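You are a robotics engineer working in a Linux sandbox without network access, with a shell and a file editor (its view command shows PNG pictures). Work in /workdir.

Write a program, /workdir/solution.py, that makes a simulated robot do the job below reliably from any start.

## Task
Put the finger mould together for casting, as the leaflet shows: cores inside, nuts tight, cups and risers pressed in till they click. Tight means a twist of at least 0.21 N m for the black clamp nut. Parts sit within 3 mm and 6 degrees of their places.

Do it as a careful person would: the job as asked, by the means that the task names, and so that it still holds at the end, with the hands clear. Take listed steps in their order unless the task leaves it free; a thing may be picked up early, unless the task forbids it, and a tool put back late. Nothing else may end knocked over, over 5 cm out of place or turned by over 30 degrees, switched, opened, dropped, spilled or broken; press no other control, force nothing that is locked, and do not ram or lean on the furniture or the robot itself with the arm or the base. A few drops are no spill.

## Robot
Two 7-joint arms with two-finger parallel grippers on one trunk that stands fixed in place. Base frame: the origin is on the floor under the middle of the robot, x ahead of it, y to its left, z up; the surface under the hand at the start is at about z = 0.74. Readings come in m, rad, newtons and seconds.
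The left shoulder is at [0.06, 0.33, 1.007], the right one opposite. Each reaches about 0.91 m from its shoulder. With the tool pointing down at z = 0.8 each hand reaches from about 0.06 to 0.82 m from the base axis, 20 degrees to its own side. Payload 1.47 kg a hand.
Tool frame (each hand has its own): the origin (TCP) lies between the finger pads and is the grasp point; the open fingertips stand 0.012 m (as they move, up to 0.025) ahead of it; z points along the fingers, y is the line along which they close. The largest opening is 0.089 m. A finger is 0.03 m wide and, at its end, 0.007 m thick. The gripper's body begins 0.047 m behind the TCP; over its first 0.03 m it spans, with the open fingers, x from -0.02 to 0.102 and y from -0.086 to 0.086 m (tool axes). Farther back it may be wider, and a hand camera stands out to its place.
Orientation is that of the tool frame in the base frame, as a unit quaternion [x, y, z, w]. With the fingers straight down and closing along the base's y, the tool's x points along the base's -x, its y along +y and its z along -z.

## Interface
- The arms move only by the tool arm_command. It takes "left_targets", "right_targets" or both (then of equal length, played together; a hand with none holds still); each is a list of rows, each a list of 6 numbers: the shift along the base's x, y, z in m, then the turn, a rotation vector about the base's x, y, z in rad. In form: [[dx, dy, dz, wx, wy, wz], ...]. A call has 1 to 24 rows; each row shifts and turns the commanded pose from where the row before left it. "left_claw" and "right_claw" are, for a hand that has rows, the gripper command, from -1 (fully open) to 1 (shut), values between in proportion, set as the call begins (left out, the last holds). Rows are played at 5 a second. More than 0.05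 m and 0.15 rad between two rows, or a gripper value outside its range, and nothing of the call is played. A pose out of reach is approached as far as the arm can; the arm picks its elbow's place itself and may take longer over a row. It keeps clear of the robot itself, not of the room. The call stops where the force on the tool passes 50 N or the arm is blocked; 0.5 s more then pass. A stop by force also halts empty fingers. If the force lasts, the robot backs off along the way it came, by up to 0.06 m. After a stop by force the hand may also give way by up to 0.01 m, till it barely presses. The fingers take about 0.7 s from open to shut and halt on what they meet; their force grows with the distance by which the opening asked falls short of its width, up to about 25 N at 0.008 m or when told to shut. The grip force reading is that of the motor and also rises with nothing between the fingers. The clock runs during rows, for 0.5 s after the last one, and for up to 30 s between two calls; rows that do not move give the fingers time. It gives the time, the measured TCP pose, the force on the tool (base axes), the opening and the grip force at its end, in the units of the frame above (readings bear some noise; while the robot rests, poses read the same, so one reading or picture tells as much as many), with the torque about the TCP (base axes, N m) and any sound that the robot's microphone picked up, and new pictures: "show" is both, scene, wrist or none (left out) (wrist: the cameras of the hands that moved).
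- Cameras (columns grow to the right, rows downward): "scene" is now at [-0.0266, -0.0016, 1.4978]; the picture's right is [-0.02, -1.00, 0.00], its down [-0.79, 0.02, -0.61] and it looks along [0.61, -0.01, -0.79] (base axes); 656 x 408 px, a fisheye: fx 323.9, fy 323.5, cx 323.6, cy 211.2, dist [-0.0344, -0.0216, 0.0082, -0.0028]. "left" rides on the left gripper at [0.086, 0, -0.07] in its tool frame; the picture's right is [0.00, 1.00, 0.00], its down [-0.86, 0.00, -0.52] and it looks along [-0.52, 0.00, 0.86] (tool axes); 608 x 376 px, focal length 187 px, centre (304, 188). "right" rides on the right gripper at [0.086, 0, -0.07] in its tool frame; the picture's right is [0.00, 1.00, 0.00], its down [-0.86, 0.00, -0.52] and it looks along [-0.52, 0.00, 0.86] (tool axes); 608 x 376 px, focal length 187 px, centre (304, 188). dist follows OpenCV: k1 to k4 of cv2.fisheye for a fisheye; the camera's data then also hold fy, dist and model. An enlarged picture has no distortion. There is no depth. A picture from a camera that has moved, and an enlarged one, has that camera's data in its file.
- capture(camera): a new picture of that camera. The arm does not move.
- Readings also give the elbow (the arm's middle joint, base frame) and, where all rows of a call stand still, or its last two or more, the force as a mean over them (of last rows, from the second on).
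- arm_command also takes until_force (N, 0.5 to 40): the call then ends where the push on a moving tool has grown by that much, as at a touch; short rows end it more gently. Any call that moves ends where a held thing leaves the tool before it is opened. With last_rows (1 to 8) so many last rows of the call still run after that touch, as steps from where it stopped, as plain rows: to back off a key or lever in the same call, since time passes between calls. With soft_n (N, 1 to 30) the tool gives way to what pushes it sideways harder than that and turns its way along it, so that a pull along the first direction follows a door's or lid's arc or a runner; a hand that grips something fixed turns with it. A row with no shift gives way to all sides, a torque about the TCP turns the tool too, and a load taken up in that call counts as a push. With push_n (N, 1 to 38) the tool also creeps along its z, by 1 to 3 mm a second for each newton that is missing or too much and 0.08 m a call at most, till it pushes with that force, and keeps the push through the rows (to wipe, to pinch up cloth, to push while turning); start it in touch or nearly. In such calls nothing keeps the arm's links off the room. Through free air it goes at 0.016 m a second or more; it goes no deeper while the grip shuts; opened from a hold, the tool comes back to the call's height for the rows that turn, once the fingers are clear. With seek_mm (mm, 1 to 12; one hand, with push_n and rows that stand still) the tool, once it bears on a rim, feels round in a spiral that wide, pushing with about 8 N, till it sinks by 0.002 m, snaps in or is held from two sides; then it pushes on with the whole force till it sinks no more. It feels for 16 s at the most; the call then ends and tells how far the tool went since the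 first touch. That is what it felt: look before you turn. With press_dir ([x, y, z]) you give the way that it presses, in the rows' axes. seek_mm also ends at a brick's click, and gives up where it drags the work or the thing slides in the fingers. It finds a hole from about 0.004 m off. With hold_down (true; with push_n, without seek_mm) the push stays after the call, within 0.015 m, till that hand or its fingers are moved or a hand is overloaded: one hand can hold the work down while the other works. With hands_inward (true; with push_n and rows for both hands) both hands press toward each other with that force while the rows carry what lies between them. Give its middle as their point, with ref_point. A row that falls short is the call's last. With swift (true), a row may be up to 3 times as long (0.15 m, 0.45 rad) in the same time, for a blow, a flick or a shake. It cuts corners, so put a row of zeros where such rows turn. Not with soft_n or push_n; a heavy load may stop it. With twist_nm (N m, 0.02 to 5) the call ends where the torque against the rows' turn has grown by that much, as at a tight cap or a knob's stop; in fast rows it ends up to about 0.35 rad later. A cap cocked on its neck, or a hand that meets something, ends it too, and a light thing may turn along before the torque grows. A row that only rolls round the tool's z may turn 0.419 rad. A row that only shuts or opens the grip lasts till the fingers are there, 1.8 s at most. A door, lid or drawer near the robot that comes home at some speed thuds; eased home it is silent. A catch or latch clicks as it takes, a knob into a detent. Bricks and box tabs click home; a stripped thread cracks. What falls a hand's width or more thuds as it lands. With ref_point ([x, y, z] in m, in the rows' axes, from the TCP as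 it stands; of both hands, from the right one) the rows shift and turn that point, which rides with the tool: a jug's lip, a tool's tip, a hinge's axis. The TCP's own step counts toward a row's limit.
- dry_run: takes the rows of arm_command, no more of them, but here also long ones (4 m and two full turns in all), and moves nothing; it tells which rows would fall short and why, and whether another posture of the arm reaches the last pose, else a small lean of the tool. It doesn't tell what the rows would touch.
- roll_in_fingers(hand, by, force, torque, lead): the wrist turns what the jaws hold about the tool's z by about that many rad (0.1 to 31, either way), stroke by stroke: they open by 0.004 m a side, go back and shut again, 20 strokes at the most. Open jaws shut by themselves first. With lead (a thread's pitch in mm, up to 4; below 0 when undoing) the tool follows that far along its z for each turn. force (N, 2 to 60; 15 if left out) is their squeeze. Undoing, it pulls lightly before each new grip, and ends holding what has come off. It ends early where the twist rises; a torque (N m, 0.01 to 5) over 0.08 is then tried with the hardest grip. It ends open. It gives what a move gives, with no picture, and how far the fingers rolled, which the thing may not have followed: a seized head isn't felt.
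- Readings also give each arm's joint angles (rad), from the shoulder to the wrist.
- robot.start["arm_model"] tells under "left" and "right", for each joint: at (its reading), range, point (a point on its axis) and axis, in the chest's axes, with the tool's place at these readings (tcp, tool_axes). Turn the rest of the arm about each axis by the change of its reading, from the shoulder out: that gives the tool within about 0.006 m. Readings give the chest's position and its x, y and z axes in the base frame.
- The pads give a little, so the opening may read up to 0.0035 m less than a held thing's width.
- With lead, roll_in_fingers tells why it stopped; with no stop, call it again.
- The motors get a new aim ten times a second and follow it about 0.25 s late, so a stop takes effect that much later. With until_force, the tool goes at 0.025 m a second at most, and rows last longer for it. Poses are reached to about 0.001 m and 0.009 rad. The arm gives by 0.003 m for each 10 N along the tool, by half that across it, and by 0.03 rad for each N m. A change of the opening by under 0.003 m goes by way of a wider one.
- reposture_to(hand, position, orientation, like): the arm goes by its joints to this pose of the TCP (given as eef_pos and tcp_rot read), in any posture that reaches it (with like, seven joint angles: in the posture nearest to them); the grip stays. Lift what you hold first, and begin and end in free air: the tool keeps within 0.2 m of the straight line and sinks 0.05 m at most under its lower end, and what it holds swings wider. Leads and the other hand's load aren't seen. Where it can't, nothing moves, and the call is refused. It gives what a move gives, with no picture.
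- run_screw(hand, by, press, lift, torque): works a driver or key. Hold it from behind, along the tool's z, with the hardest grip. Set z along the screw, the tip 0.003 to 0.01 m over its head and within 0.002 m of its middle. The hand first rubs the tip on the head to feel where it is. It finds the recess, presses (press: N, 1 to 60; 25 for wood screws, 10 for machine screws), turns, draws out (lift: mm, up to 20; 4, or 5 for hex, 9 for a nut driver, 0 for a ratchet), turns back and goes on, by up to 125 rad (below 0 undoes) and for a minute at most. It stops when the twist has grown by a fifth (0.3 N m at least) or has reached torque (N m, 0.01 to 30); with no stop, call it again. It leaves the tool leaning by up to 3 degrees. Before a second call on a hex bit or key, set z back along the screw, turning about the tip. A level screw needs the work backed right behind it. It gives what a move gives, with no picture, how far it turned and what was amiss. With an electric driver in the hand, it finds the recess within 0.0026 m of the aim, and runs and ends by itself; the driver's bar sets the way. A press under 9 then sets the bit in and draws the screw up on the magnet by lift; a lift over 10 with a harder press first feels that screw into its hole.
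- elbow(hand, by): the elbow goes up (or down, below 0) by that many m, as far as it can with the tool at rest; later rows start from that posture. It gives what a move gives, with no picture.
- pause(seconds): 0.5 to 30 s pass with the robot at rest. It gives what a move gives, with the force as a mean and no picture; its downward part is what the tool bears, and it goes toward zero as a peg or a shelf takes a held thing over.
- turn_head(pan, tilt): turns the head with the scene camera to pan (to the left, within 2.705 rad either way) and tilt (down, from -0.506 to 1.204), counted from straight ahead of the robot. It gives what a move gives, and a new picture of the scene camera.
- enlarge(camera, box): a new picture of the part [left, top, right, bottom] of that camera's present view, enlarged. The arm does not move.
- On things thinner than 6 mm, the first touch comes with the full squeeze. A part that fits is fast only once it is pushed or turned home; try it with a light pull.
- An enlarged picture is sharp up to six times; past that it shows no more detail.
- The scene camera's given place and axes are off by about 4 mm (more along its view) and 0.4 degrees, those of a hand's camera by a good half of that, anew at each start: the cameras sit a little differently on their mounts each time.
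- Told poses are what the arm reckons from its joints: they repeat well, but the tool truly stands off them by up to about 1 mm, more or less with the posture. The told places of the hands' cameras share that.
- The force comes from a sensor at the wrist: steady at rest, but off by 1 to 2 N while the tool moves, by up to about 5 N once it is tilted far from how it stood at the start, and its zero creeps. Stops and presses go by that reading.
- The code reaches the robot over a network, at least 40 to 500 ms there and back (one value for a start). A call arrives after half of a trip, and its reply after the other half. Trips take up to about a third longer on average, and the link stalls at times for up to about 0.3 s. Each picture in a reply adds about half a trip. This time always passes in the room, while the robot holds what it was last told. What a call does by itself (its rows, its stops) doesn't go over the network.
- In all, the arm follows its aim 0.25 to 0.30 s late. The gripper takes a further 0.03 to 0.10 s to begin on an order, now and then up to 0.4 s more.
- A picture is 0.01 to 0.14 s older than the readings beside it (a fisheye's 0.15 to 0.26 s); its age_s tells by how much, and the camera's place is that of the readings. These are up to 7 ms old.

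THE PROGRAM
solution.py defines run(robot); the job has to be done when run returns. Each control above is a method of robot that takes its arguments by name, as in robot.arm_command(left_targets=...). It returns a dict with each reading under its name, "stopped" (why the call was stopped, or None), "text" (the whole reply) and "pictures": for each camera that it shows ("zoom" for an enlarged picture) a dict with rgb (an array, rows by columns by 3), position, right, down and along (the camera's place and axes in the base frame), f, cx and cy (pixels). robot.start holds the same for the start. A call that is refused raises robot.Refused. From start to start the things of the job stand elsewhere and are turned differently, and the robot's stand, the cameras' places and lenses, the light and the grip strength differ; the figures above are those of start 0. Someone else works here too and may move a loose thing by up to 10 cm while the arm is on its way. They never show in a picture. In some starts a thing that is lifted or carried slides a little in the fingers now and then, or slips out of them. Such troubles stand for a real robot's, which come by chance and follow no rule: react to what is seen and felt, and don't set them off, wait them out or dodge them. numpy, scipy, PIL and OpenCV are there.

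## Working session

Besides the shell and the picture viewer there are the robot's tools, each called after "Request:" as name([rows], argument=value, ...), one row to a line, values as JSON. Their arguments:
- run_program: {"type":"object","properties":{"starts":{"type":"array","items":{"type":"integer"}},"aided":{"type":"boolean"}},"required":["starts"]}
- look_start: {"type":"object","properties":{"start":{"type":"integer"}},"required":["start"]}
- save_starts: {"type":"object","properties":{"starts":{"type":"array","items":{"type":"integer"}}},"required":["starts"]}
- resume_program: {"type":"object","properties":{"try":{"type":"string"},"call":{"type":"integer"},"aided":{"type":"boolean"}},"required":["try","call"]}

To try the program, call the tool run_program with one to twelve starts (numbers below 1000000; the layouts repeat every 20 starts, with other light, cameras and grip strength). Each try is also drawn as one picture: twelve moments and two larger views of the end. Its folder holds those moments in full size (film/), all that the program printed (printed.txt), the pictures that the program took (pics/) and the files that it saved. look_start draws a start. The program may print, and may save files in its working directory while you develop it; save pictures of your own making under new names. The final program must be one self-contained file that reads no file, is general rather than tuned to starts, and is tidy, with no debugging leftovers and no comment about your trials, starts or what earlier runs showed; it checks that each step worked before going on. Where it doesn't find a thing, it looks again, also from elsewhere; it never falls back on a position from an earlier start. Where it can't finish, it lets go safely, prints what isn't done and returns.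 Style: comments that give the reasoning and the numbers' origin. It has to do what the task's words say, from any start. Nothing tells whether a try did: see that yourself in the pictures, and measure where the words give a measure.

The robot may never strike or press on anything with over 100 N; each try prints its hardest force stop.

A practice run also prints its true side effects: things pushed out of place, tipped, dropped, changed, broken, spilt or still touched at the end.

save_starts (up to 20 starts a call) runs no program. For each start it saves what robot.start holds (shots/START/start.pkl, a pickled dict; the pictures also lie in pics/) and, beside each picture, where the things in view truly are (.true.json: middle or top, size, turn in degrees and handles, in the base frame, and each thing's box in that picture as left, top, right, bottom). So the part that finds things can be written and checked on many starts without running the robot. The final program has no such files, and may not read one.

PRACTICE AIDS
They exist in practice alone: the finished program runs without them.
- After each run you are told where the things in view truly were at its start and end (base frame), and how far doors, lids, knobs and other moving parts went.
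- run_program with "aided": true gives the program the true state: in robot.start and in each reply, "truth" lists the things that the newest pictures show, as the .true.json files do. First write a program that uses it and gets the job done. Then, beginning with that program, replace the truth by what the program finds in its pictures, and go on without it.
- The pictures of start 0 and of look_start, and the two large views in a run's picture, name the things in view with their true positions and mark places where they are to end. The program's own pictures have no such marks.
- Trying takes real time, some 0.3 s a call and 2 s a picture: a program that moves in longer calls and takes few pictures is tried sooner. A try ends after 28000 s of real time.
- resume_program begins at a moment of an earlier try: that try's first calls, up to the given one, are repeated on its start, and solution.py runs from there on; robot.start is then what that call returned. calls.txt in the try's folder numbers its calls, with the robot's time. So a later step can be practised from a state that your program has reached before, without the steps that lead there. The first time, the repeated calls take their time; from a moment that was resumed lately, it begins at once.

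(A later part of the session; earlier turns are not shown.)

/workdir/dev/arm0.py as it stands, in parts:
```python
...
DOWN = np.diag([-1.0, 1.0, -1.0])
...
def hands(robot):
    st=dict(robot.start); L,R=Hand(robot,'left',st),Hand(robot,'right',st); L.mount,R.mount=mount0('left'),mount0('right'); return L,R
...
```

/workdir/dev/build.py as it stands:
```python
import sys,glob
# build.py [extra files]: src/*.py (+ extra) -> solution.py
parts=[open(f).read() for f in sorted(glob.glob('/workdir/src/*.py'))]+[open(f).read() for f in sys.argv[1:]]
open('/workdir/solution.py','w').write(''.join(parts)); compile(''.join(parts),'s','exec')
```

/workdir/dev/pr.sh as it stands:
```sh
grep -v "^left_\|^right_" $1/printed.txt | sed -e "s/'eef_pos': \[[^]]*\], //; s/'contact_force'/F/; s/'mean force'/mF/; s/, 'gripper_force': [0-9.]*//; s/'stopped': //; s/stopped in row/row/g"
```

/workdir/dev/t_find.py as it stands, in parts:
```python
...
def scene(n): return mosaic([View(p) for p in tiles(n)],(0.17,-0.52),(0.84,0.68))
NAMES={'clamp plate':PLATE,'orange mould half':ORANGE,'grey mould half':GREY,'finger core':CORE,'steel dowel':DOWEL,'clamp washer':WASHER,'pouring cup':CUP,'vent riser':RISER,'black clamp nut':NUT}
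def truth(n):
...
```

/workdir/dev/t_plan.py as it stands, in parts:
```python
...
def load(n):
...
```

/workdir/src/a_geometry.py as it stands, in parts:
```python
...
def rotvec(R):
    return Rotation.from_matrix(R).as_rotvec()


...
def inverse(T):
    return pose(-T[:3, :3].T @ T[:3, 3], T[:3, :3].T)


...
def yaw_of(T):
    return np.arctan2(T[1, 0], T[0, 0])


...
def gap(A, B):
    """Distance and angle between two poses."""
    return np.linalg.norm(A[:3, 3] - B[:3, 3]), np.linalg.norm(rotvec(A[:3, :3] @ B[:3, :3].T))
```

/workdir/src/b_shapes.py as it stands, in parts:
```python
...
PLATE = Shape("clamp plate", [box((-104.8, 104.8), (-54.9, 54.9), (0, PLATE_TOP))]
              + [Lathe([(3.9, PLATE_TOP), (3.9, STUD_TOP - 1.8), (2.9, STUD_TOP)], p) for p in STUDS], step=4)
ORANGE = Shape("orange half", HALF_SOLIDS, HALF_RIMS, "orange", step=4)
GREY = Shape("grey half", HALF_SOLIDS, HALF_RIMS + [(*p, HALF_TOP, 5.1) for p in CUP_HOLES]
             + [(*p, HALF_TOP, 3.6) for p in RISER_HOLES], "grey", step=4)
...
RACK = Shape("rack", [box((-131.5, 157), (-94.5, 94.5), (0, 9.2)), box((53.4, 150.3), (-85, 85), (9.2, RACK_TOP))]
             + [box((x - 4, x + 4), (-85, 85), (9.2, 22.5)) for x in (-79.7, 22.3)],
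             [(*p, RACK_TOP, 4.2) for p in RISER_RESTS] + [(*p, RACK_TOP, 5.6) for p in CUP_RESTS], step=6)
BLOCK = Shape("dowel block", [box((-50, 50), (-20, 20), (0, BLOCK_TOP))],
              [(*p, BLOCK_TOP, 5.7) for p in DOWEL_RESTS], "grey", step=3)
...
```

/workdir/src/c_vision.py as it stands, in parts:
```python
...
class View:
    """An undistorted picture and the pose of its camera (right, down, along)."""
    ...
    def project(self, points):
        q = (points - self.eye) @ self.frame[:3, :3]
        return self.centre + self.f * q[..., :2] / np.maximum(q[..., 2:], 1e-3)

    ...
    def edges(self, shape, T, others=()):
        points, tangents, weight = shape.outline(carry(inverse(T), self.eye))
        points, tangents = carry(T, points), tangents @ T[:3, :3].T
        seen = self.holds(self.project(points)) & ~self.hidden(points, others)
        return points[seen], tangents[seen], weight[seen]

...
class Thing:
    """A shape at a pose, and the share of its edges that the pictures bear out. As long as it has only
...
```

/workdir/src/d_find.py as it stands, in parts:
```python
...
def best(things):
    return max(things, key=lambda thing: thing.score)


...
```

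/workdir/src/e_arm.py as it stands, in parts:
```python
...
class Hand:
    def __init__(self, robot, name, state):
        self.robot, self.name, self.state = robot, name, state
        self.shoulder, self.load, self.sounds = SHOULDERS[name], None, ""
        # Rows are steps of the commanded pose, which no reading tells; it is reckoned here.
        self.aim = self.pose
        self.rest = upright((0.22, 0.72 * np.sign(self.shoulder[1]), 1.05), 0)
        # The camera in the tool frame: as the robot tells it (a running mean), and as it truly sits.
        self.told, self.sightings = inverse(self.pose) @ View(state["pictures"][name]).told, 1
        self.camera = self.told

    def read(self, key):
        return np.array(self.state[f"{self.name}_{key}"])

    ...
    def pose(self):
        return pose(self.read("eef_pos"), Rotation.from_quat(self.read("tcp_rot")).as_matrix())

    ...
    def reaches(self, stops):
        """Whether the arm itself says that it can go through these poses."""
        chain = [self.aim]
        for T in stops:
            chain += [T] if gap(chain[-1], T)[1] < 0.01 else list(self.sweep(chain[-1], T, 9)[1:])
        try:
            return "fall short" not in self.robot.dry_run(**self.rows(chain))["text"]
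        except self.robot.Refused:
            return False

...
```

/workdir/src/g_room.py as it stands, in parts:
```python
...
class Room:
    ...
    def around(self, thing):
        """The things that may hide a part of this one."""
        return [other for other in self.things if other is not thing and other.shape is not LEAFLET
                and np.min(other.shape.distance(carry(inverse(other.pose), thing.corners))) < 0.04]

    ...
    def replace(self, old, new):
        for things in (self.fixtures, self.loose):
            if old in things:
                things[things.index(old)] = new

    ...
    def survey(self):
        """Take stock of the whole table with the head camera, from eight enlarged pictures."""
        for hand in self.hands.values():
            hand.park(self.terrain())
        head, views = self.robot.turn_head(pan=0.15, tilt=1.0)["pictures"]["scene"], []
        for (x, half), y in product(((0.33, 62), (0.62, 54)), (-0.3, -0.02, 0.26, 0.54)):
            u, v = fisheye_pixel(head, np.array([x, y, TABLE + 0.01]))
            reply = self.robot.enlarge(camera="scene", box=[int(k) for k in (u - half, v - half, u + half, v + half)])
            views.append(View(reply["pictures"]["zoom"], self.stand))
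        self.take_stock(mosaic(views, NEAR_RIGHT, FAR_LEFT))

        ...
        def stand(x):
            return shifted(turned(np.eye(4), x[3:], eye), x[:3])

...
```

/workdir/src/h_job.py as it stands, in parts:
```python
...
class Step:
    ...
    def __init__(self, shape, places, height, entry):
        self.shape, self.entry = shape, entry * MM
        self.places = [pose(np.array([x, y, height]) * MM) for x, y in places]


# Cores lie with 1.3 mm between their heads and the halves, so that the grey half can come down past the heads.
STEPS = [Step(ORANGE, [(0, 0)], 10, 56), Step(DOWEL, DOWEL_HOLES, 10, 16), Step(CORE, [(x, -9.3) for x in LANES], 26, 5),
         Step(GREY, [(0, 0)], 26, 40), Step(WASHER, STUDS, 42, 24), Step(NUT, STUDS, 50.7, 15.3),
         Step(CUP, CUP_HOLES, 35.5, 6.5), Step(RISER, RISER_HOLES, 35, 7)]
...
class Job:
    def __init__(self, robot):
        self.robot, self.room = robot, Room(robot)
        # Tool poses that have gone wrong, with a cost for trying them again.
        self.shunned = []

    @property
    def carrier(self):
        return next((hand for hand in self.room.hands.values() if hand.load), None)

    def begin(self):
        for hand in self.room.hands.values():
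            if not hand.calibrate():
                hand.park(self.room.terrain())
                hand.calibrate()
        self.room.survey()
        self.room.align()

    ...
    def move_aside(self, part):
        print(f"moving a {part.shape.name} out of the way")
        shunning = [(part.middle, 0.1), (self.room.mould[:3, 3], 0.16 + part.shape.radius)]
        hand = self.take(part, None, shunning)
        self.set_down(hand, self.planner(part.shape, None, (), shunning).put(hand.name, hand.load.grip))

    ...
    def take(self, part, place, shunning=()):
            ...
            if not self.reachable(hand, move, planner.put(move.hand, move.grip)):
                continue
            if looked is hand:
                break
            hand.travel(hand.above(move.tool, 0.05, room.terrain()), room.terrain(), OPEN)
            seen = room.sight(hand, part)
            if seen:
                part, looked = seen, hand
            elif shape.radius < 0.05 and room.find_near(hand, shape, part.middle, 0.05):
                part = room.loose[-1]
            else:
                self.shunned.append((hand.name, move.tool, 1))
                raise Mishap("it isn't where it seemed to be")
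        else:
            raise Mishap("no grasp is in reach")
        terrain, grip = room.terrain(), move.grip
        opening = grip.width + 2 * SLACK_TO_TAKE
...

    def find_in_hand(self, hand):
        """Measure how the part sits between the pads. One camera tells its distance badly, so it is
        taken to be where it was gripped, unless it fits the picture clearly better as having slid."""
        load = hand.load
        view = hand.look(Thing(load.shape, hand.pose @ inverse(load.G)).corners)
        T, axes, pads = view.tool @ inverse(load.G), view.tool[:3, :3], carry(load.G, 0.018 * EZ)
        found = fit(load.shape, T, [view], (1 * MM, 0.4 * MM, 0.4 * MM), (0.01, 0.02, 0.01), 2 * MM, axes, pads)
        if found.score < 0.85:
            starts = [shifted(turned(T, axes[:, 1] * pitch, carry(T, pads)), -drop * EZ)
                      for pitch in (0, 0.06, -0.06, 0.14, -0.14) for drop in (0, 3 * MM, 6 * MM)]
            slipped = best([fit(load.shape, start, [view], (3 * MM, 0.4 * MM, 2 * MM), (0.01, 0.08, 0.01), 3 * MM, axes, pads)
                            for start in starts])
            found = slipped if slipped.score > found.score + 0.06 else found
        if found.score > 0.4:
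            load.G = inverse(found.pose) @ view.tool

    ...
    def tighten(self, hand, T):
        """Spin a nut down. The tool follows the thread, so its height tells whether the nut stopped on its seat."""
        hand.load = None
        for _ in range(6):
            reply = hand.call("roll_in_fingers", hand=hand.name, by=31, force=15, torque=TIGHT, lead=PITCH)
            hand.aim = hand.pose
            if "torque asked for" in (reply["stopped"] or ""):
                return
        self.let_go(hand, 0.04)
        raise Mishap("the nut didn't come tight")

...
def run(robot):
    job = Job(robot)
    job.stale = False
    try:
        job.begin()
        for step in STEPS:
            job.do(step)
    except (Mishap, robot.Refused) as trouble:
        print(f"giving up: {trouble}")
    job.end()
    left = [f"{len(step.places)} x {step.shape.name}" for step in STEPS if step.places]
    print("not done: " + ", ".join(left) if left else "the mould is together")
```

```bash
cd /workdir; python3 - <<'E'
import re
p='src/h_job.py'; s=open(p).read()
s=s.replace("""        self.shunned = []

    @property
    def carrier""","""        self.shunned = []
        # Whether the table must be looked at anew.
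        self.stale = False

    @property
    def carrier""")
s=s.replace("    job.stale = False\n","")
open(p,'w').write(s)
E
cat > dev/dbg.py <<'E'


# ======================= DEBUG =======================
import time as _time, pickle as _pickle, io as _io, traceback as _tb, base64 as _b64, zlib as _zlib
np.set_printoptions(precision=2, suppress=True, linewidth=200)
_S = dict(t=0, n=0, view=None, k=0, truth=[], depth=0)
def _log(*a):
    with open("log.txt", "a") as f: f.write(f"{_S['t']:6.0f} c{_S['n']:<4d}" + " " * _S['depth'] + " ".join(str(x) for x in a) + "\n")
_print = print
def print(*a):
    _log("PRINT", *a)
    if "in place" not in str(a[0]): _print(*a)
class _Robot:
    def __init__(self, robot): self._r, self.start, self.Refused = robot, robot.start, robot.Refused
    def __getattr__(self, name):
        def call(**k):
            try: r = getattr(self._r, name)(**k)
            except self.Refused as e:
                _S['n'] += 1; _log("REFUSED", name, str(e)[:200]); raise
            _S['n'] += 1; _S['t'] = r.get("time_s", _S['t'])
            if r.get("truth"): _S['truth'] = r["truth"]
            if r.get("stopped") or r.get("heard"): _log("  .", name, str(r.get("stopped"))[:170], "heard", r.get("heard"))
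            if name == "dry_run" and "fall short" in r["text"]: _log("  . dry", r["text"][:260])
            if name == "roll_in_fingers" or "seek_mm" in k: _log("  .", " ".join(l for l in r["text"].split("\n") if not l.startswith(("left_", "right_", "chest", "head", "time")))[:330])
            return r
        return call
def _sh(T): return f"{np.round(T[:3,3]*1000,1)} yaw {np.degrees(yaw_of(T)):.1f} z {np.round(T[:3,2],3).tolist()}"
def _true(thing):
    key = {"orange half": "orange", "grey half": "grey", "dowel": "dowel", "clamp plate": "plate", "rack": "board"}.get(thing.shape.name, thing.shape.name)
    c = [t for t in _S['truth'] if key in t.get("name", "") and not (key == "dowel" and "block" in t["name"])]
    c = [np.array(t.get("centre", t.get("middle", [9, 9, 9]))) - thing.middle for t in c]
    return f"true{-min(c, key=np.linalg.norm) * 1000}" if c else ""
def _draw(tag, things, view=None, others=()):
    view = view or _S['view']; im = view.rgb.copy()
    for f in things:
        p, t, w = view.edges(f.shape, f.pose, others)
        for q, ww in zip(view.project(p), w): cv2.circle(im, (int(q[0]*16), int(q[1]*16)), 16, (0, 255, 0) if ww > .9 else (255, 0, 255), -1, cv2.LINE_AA, 4)
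    _S['k'] += 1; name = f"d{_S['n']:04d}_{tag}.jpg".replace(" ", "_")
    cv2.putText(im, name[1:-4], (4, 14), 0, .5, (255, 255, 0), 1); cv2.imwrite(name, im[..., ::-1], [1, 85])
def _dump(name, obj):
    class P(_pickle.Pickler):
        def persistent_id(self, o):
            if isinstance(o, _Robot): return "robot"
            if isinstance(o, Shape): return next((k for k, v in globals().items() if v is o and k.isupper()), None)
            if isinstance(o, Grip): return next((s.name, g.index(o)) for s, g in GRIPS.items() if o in g)
        def reducer_override(self, o):
            if isinstance(o, Thing): return Thing, (o.shape, o.pose, o.score, o.eye)
            if isinstance(o, View): return _view, ({k: v for k, v in o.__dict__.items() if k not in ("slopes", "faint", "rgb")}, cv2.imencode(".png", o.rgb)[1])
            if o is _view or isinstance(o, type) and globals().get(o.__name__) is o: return eval, ("__import__('builtins')._G[%r]" % o.__name__,)
            return NotImplemented
    with open(name, "wb") as f: P(f).dump(obj)
def _view(d, png):
    v = View.__new__(View); v.__dict__.update(d); v.rgb = cv2.imdecode(png, 1); return v
def _load(data, robot=None):
    import builtins; builtins._G = globals()
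    class U(_pickle.Unpickler):
        def persistent_load(self, k): return robot if k == "robot" else globals()[k] if isinstance(k, str) else next(g for s, g in GRIPS.items() if s.name == k[0])[k[1]]
    return U(_io.BytesIO(data)).load()
def _wrap(cls, name, before=None, after=None):
    f = getattr(cls, name)
    def g(*a, **k):
        memo = before(*a, **k) if before else None; _S['depth'] += 1; c = _time.process_time()
        try: r = f(*a, **k)
        finally: _S['depth'] -= 1
        _S['cpu'] = _time.process_time() - c
        if after: after(r, memo, *a, **k)
        return r
    setattr(cls, name, g)
_wrap(Hand, "look", after=lambda r, m, *a, **k: _S.update(view=r))
_wrap(Hand, "calibrate", after=lambda r, m, h: _log("calibrate", h.name, r, (inverse(h.told) @ h.camera)[:3, 3] * 1000))
def _stock(r, m, room, view):
    _log(f"stock cpu {_S['cpu']:.0f}", " ".join(f"{t.shape.name}:{t.score:.2f}" for t in room.things)); _draw("survey", [t for t in room.things if t.shape.name != "clutter"], view)
_wrap(Room, "take_stock", after=_stock)
_wrap(Room, "align", after=lambda r, m, room: _log("stand", room.stand[:3, 3] * 1000, rotvec(room.stand[:3, :3]) * 1000))
_wrap(Room, "comb", before=lambda room, s: _log("comb", s.name))
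_wrap(Room, "find_near", after=lambda r, m, room, h, s, c, half: (_log("find_near", s.name, c, r), _draw("near", room.loose[-1:] if r else [])))
def _confirm(room, thing, found):
    _log(f"seen {thing.shape.name} {found.score:.2f} {_sh(found.pose)} moved {(found.middle - thing.middle) * 1000} {_true(found)}"); _draw("seen_" + thing.shape.name, [found])
    _dump(f"v{_S['n']:04d}.pkl", dict(kind="seen", view=_S['view'], thing=thing, found=found, others=room.around(thing), truth=_S['truth']))
_wrap(Room, "confirm", before=_confirm)
_match = match
def match(thing, view, others):
    r = _match(thing, view, others); _S['match'] = r
    if thing.shape in (PLATE, ORANGE, GREY, RACK, BLOCK):
        _log(f"match {thing.shape.name} {r.score:.2f} {_sh(r.pose)} moved {(r.middle - thing.middle) * 1000} {_true(r)}"); _draw("match_" + thing.shape.name, [r], view, others)
        _dump(f"v{_S['n']:04d}m.pkl", dict(kind="match", view=view, thing=thing, found=r, others=others, truth=_S['truth']))
    return r
_fit = fit
def fit(*a, **k):
    r = _fit(*a, **k); _S.setdefault('fits', []).append(r); del _S['fits'][:-60]; return r
def _inhand(r, G, job, hand):
    d = G @ inverse(hand.load.G); v = _S['view']; T = v.tool @ inverse(hand.load.G); D = inverse(G) @ hand.load.G
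    sc = min(_S['fits'], key=lambda f: sum(gap(f.pose, T))).score
    _log(f"in hand {sc:.2f} shift {-D[:3, 3] * 1000} turn {-rotvec(D[:3, :3]) * 1000} open {hand.opening} {_true(Thing(hand.load.shape, T))}"); _draw("hand_" + hand.load.shape.name, [Thing(hand.load.shape, T)])
    _dump(f"v{_S['n']:04d}h.pkl", dict(kind="hand", view=v, G=G, found=Thing(hand.load.shape, T, sc), grip=hand.load.grip, truth=_S['truth']))
_wrap(Job, "find_in_hand", before=lambda job, hand: hand.load.G, after=_inhand)
_wrap(Job, "lower", after=lambda r, m, job, hand, T, *a: _log(f"lower short {r * 1000:.1f} off {(hand.pose[:2, 3] - T[:2, 3]) * 1000} F {hand.read('contact_force')}"))
_wrap(Job, "take", before=lambda job, part, *a: _log("TAKE", part.shape.name, _sh(part.pose)), after=lambda h, m, *a: _log("took", h.name, "grip", GRIPS[h.load.shape].index(h.load.grip), "open", h.opening, f"cpu {_S['cpu']:.1f}"))
_wrap(Job, "set_down", before=lambda job, h, m: _log("SET DOWN", _sh(m.T), f"cost {m.cost:.1f} tool", _sh(m.tool)))
_wrap(Job, "put_in", before=lambda job, h, m, s: _log("PUT IN", f"cost {m.cost:.1f} tool", _sh(m.tool)))
_wrap(Job, "press", after=lambda r, m, job, h: _log("press", r, h.pose[2, 3] * 1000, h.read('contact_force')))
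_wrap(Job, "tighten", after=lambda r, m, job, h, T: _log("tightened, over seat", (h.pose[2, 3] - T[2, 3]) * 1000))
_check = Job.check
def _chk(job, hand, shape, place):
    try: return _check(job, hand, shape, place)
    finally:
        f = best(_S['fits'][-2:]); m = Thing(shape, job.room.mould @ place)
        _log(f"check {f.score:.2f} off {(f.middle - m.middle) * 1000} z {f.pose[:3, 2]} {_true(m)}"); _draw("check_" + shape.name, [f], others=job.room.assembly)
        _dump(f"v{_S['n']:04d}c.pkl", dict(kind="check", view=_S['view'], thing=m, found=f, others=job.room.assembly, truth=_S['truth']))
Job.check = _chk
def _adv(job, step, mishaps):
    for h in job.room.hands.values(): h.state.pop("pictures", None); h.state.pop("truth", None)
    _log("ADVANCE", step.shape.name); _dump(f"s{_S['n']:04d}.pkl", (job, STEPS, _S['n']))
_wrap(Job, "advance", before=_adv)
_RESUME = None
_run = run
def run(robot):
    global STEPS, Job
    robot = _Robot(robot)
    if _RESUME:
        job, STEPS, _S['n'] = _load(_zlib.decompress(_b64.b64decode(_RESUME)), robot)
        job.begin = lambda: None; job.__dict__.pop("begin"); Job.begin = lambda self: None; Job.__new__ = lambda cls, *a: job; Job.__init__ = lambda *a: None
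    try: _run(robot)
    except Exception: _log(_tb.format_exc()); _print(_tb.format_exc()[-600:])
    _log("END cpu", _time.process_time())
E
cat > dev/resume.py <<'E'
import sys,zlib,base64,subprocess
# resume.py runs/X/sNNNN.pkl : build a debug solution that goes on from that state
open('/tmp/res.py','w').write('_RESUME = %r\n'%base64.b64encode(zlib.compress(open(sys.argv[1],'rb').read())).decode())
subprocess.run(['python3','/workdir/dev/build.py','/workdir/dev/dbg.py','/tmp/res.py',*sys.argv[2:]])
E
python3 dev/build.py dev/dbg.py && python3 -c "import solution" ; python3 - <<'E'
import json,glob
f=glob.glob('/workdir/shots/7/pics/*scene*.true.json')[0]
print(open(f).read()[:900])
E
sed -n 1,12p dev/t_find.py; head -5 runs/016*/calls.txt | cut -c1-200; ls runs | tail -5; du -sh runs; df -h /workdir | tail -1
```

```text
{"time_s": 0.0, "things": [{"name": "clamp plate", "centre": [0.425, 0.055, 0.773], "size": [0.21, 0.11, 0.066], "yaw": -90.0, "tilt": 0, "foot_top_z": [0.74, 0.806], "box": [306, 174, 389, 226]}, {"name": "orange mould half", "centre": [0.301, 0.309, 0.748], "size": [0.204, 0.116, 0.016], "yaw": -93.0, "tilt": 0, "foot_top_z": [0.74, 0.756], "box": [209, 193, 282, 244]}, {"name": "grey mould half", "centre": [0.463, 0.296, 0.748], "size": [0.204, 0.116, 0.016], "yaw": -75.0, "tilt": 0, "foot_top_z": [0.74, 0.756], "box": [232, 151, 304, 189]}, {"name": "finger core", "centre": [0.31, -0.072, 0.754], "size": [0.016, 0.132, 0.018], "yaw": -150.0, "tilt": 5, "foot_top_z": [0.74, 0.768], "box": [364, 236, 413, 257]}, {"name": "finger core", "centre": [0.319, -0.19, 0.767], "size": [0.016, 0.132, 0.018], "yaw": -90.0, "tilt": 0, "foot_top_z": [0.758, 0.776], "box": [429, 226, 439, 275]}, {"n
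exec(open('dev/lib.py').read())
def tiles(n): return [e['pic'] for e in pickle.load(open(f'runs/{"005" if n<10 else "006"}_start{n}/log.pkl','rb')) if e['tag']=='tile']
def scene(n): return mosaic([View(p) for p in tiles(n)],(0.17,-0.52),(0.84,0.68))
NAMES={'clamp plate':PLATE,'orange mould half':ORANGE,'grey mould half':GREY,'finger core':CORE,'steel dowel':DOWEL,'clamp washer':WASHER,'pouring cup':CUP,'vent riser':RISER,'black clamp nut':NUT}
def truth(n):
    out={}
    for f in glob.glob(f'shots/{n}/pics/*.true.json'):
        d=json.load(open(f))
        for t in (d if isinstance(d,list) else d.get('things',d)):
            if t['name'] in NAMES: out[tuple(t['centre'])]=t
    return list(out.values())
def find_all(v):
1 5.2 s arm_command
2 6.7 s arm_command
3 10.6 s arm_command
4 11.0 s enlarge
5 12.6 s arm_command
012_start0
013_start0
014_start0
015_start0
016_start0
668M	runs
/dev/vda        252G  2.2G   80G   3% /
```

Request:
run_program(starts=[7,5,0,13], aided=true)

```text
start 7: the program ran to its end; ended at 830 s after 345 calls; force stops 0; side effects: none; picture: runs/017_start7/film.png
truly, at the start (base frame, m): clamp plate middle [0.425, 0.055, 0.773], turned -90.0 degrees; orange mould half middle [0.301, 0.309, 0.748], turned -93.0 degrees; grey mould half middle [0.463, 0.296, 0.748], turned -75.0 degrees; finger core middle [0.31, -0.072, 0.754], turned -150.0 degrees; finger core middle [0.319, -0.19, 0.767], turned -90.0 degrees; finger core middle [0.319, -0.245, 0.767], turned -90.0 degrees; steel dowel middle [0.552, -0.064, 0.758], turned -86.0 degrees; clamp washer middle [0.304, 0.09, 0.744], turned 152.0 degrees; steel dowel middle [0.347, 0.066, 0.758], turned 27.0 degrees; clamp washer middle [0.331, 0.021,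 0.744], turned 53.0 degrees; pouring cup middle [0.514, 0.013, 0.758], turned 99.0 degrees; vent riser middle [0.388, -0.335, 0.761], turned 175.0 degrees; pouring cup middle [0.537, -0.233, 0.758], turned -58.0 degrees; vent riser middle [0.326, -0.305, 0.761], turned 56.0 degrees; pouring cup middle [0.563, -0.291, 0.758], turned 179.0 degrees; vent riser middle [0.55, 0.039, 0.761], turned -60.0 degrees
truly, at the end (base frame, m): clamp plate middle [0.425, 0.055, 0.773], turned -90.0 degrees; orange mould half middle [0.426, 0.055, 0.758], turned -90.0 degrees; grey mould half middle [0.463, 0.296, 0.748], turned -75.0 degrees; finger core middle [0.418, 0.089, 0.768], turned -90.0 degrees; finger core middle [0.418, 0.021, 0.768], turned -90.0 degrees; finger core middle [0.57, -0.112, 0.748], turned -149.0 degrees; steel dowel middle [0.468, 0.111, 0.768], turned -70.0 degrees; clamp washer middle [0.304, 0.09, 0.744], turned 152.0 degrees; steel dowel middle [0.468, -0.001, 0.768], turned -18.0 degrees; clamp washer middle [0.331, 0.021, 0.744], turned 53.0 degrees; pouring cup middle [0.514, 0.013, 0.758], turned 99.0 degrees; vent riser middle [0.388, -0.335, 0.761], turned 175.0 degrees; pouring cup middle [0.537, -0.233, 0.758], turned -58.0 degrees; vent riser middle [0.326, -0.305, 0.761], turned 56.0 degrees; pouring cup middle [0.563, -0.291, 0.758], turned 179.0 degrees; vent riser middle [0.55, 0.039, 0.761], turned -60.0 degrees
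core: no hand can get at it
core: no hand can get at it
core: no hand can get at it
core: no hand can get at it
core: no hand can get at it
core: no hand can get at it
core: no hand can get at it
core: no hand can get at it
core: no hand can get at it
core: no hand can get at it
core: no hand can get at it
giving up: no hand can get at it
not done: 1 x core, 1 x grey half, 2 x washer, 2 x nut, 3 x cup, 3 x riser

start 5: the program ran to its end; ended at 1726 s after 580 calls; force stops 0; side effects: none; picture: runs/017_start5/film.png
truly, at the start (base frame, m): clamp plate middle [0.48, 0.045, 0.773], turned -90.0 degrees; orange mould half middle [0.348, 0.305, 0.748], turned -89.0 degrees; grey mould half middle [0.526, 0.302, 0.748], turned 113.0 degrees; finger core middle [0.33, -0.158, 0.768], turned 91.0 degrees; finger core middle [0.543, -0.216, 0.768], turned 152.0 degrees; finger core middle [0.369, -0.245, 0.767], turned -90.0 degrees; steel dowel middle [0.35, 0.117, 0.758], turned -31.0 degrees; clamp washer middle [0.601, 0.13, 0.744], turned 109.0 degrees; steel dowel middle [0.342, 0.16, 0.758], turned -93.0 degrees; clamp washer middle [0.303, 0.153, 0.744], turned -151.0 degrees; pouring cup middle [0.314, -0.03, 0.758], turned -172.0 degrees; vent riser middle [0.268, -0.118, 0.761], turned -174.0 degrees; pouring cup middle [0.453, -0.318, 0.758], turned 1.0 degrees; vent riser middle [0.356, -0.049, 0.761], turned 74.0 degrees; pouring cup middle [0.617, -0.276, 0.758], turned -58.0 degrees; vent riser middle [0.599, 0.066, 0.761], turned 38.0 degrees
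truly, at the end (base frame, m): clamp plate middle [0.479, 0.046, 0.773], turned -90.0 degrees; orange mould half middle [0.479, 0.046, 0.758], turned -90.0 degrees; grey mould half middle [0.48, 0.046, 0.774], turned -90.0 degrees; finger core middle [0.471, 0.08, 0.768], turned -90.0 degrees; finger core middle [0.471, 0.046, 0.768], turned -90.0 degrees; finger core middle [0.471, 0.012, 0.768], turned -90.0 degrees; steel dowel middle [0.521, -0.01, 0.768], turned -62.0 degrees; clamp washer middle [0.479, -0.037, 0.786], turned 82.0 degrees; steel dowel middle [0.522, 0.102, 0.768], turned -110.0 degrees; clamp washer middle [0.479, 0.128, 0.786], turned -180.0 degrees; pouring cup middle [0.314, -0.03, 0.758], turned -172.0 degrees; vent riser middle [0.268, -0.118, 0.761], turned -174.0 degrees; pouring cup middle [0.453, -0.318, 0.758], turned 1.0 degrees; vent riser middle [0.356, -0.049, 0.761], turned 74.0 degrees; pouring cup middle [0.617, -0.276, 0.758], turned -58.0 degrees; vent riser middle [0.599, 0.066, 0.761], turned 38.0 degrees
moving a nut out of the way
the washer didn't go home; it stopped 16.7 mm short
the washer didn't go home; it stopped 2.1 mm short
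nut: it lies 2.9 mm and 1 degrees off its place
nut: it isn't where it seemed to be
nut: it isn't where it seemed to be
nut: no hand can get at it
nut: no hand can get at it
nut: it isn't where it seemed to be
nut: it isn't where it seemed to be
nut: it isn't where it seemed to be
nut: it isn't where it seemed to be
nut: it isn't where it seemed to be
nut: it isn't where it seemed to be
giving up: it isn't where it seemed to be
not done: 1 x nut, 3 x cup, 3 x riser

start 0: the program ran to its end; ended at 1301 s after 472 calls; force stops 0; side effects: none; picture: runs/017_start0/film.png
truly, at the start (base frame, m): clamp plate middle [0.525, 0.005, 0.773], turned -90.0 degrees; orange mould half middle [0.381, 0.246, 0.748], turned -97.0 degrees; grey mould half middle [0.551, 0.273, 0.748], turned -96.0 degrees; finger core middle [0.418, -0.299, 0.767], turned -88.0 degrees; finger core middle [0.456, -0.224, 0.766], turned -121.0 degrees; finger core middle [0.481, -0.402, 0.748], turned -158.0 degrees; steel dowel middle [0.415, 0.109, 0.758], turned 147.0 degrees; clamp washer middle [0.428, -0.046, 0.744], turned -143.0 degrees; steel dowel middle [0.316, 0.081, 0.758], turned -54.0 degrees; clamp washer middle [0.527, -0.405, 0.744], turned -173.0 degrees; pouring cup middle [0.553, -0.126, 0.751], turned -167.0 degrees; vent riser middle [0.601, 0.14, 0.761], turned 0.0 degrees; pouring cup middle [0.637, 0.0, 0.758], turned -18.0 degrees; vent riser middle [0.651, -0.242, 0.761], turned -28.0 degrees; pouring cup middle [0.545, -0.352, 0.752], turned -34.0 degrees; vent riser middle [0.6, -0.12, 0.746], turned -11.0 degrees
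truly, at the end (base frame, m): clamp plate middle [0.523, 0.004, 0.773], turned -91.0 degrees; orange mould half middle [0.523, 0.004, 0.758], turned -91.0 degrees; grey mould half middle [0.523, 0.004, 0.774], turned -91.0 degrees; finger core middle [0.514, -0.03, 0.768], turned -91.0 degrees; finger core middle [0.515, 0.038, 0.768], turned -91.0 degrees; finger core middle [0.515, 0.005, 0.768], turned -91.0 degrees; steel dowel middle [0.564, -0.052, 0.768], turned 132.0 degrees; clamp washer middle [0.524, 0.088, 0.786], turned 167.0 degrees; steel dowel middle [0.566, 0.06, 0.768], turned -71.0 degrees; clamp washer middle [0.522, -0.079, 0.786], turned 170.0 degrees; pouring cup middle [0.495, 0.005, 0.794], turned -120.0 degrees; vent riser middle [0.557, 0.038, 0.797], turned -15.0 degrees; pouring cup middle [0.494, -0.029, 0.794], turned -79.0 degrees; vent riser middle [0.557, 0.004, 0.797], turned 46.0 degrees; pouring cup middle [0.495, 0.039, 0.794], turned 28.0 degrees; vent riser middle [0.556, -0.03, 0.797], turned 20.0 degrees
orange half: it lies 5.9 mm and 2 degrees off its place
the mould is together

start 13: the program ran to its end; ended at 843 s after 382 calls; force stops 0; side effects: none; picture: runs/017_start13/film.png
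truly, at the start (base frame, m): clamp plate middle [0.519, 0.177, 0.773], turned -93.0 degrees; orange mould half middle [0.338, 0.424, 0.748], turned -91.0 degrees; grey mould half middle [0.519, 0.427, 0.748], turned -88.0 degrees; finger core middle [0.311, -0.026, 0.768], turned 122.0 degrees; finger core middle [0.457, -0.228, 0.767], turned -17.0 degrees; finger core middle [0.337, -0.175, 0.759], turned -161.0 degrees; steel dowel middle [0.515, 0.05, 0.745], turned 38.0 degrees; clamp washer middle [0.388, 0.079, 0.744], turned 15.0 degrees; steel dowel middle [0.419, 0.13, 0.758], turned -156.0 degrees; clamp washer middle [0.374, 0.174, 0.744], turned -25.0 degrees; pouring cup middle [0.591, -0.176, 0.758], turned 57.0 degrees; vent riser middle [0.302, 0.217, 0.761], turned -97.0 degrees; pouring cup middle [0.336, 0.082, 0.758], turned -144.0 degrees; vent riser middle [0.557, -0.241, 0.761], turned 89.0 degrees; pouring cup middle [0.582, -0.031, 0.752], turned -4.0 degrees; vent riser middle [0.441, -0.015, 0.77], turned -100.0 degrees
truly, at the end (base frame, m): clamp plate middle [0.519, 0.177, 0.773], turned -93.0 degrees; orange mould half middle [0.519, 0.177, 0.758], turned -93.0 degrees; grey mould half middle [0.519, 0.427, 0.748], turned -88.0 degrees; finger core middle [0.365, -0.113, 0.756], turned 90.0 degrees; finger core middle [0.512, 0.211, 0.768], turned -93.0 degrees; finger core middle [0.509, 0.144, 0.768], turned -93.0 degrees; steel dowel middle [0.558, 0.119, 0.768], turned 101.0 degrees; clamp washer middle [0.388, 0.079, 0.744], turned 15.0 degrees; steel dowel middle [0.563, 0.231, 0.768], turned -143.0 degrees; clamp washer middle [0.374, 0.174, 0.744], turned -25.0 degrees; pouring cup middle [0.591, -0.176, 0.758],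 turned 57.0 degrees; vent riser middle [0.302, 0.217, 0.761], turned -97.0 degrees; pouring cup middle [0.336, 0.082, 0.758], turned -144.0 degrees; vent riser middle [0.557, -0.241, 0.761], turned 89.0 degrees; pouring cup middle [0.582, -0.031, 0.752], turned -4.0 degrees; vent riser middle [0.441, -0.015, 0.77], turned -100.0 degrees
core: the core has left the fingers
core: no hand can get at it
core: no hand can get at it
core: no hand can get at it
core: no hand can get at it
core: no hand can get at it
core: no hand can get at it
core: no hand can get at it
core: no hand can get at it
core: no hand can get at it
core: no hand can get at it
giving up: no hand can get at it
not done: 1 x core, 1 x grey half, 2 x washer, 2 x nut, 3 x cup, 3 x riser
```

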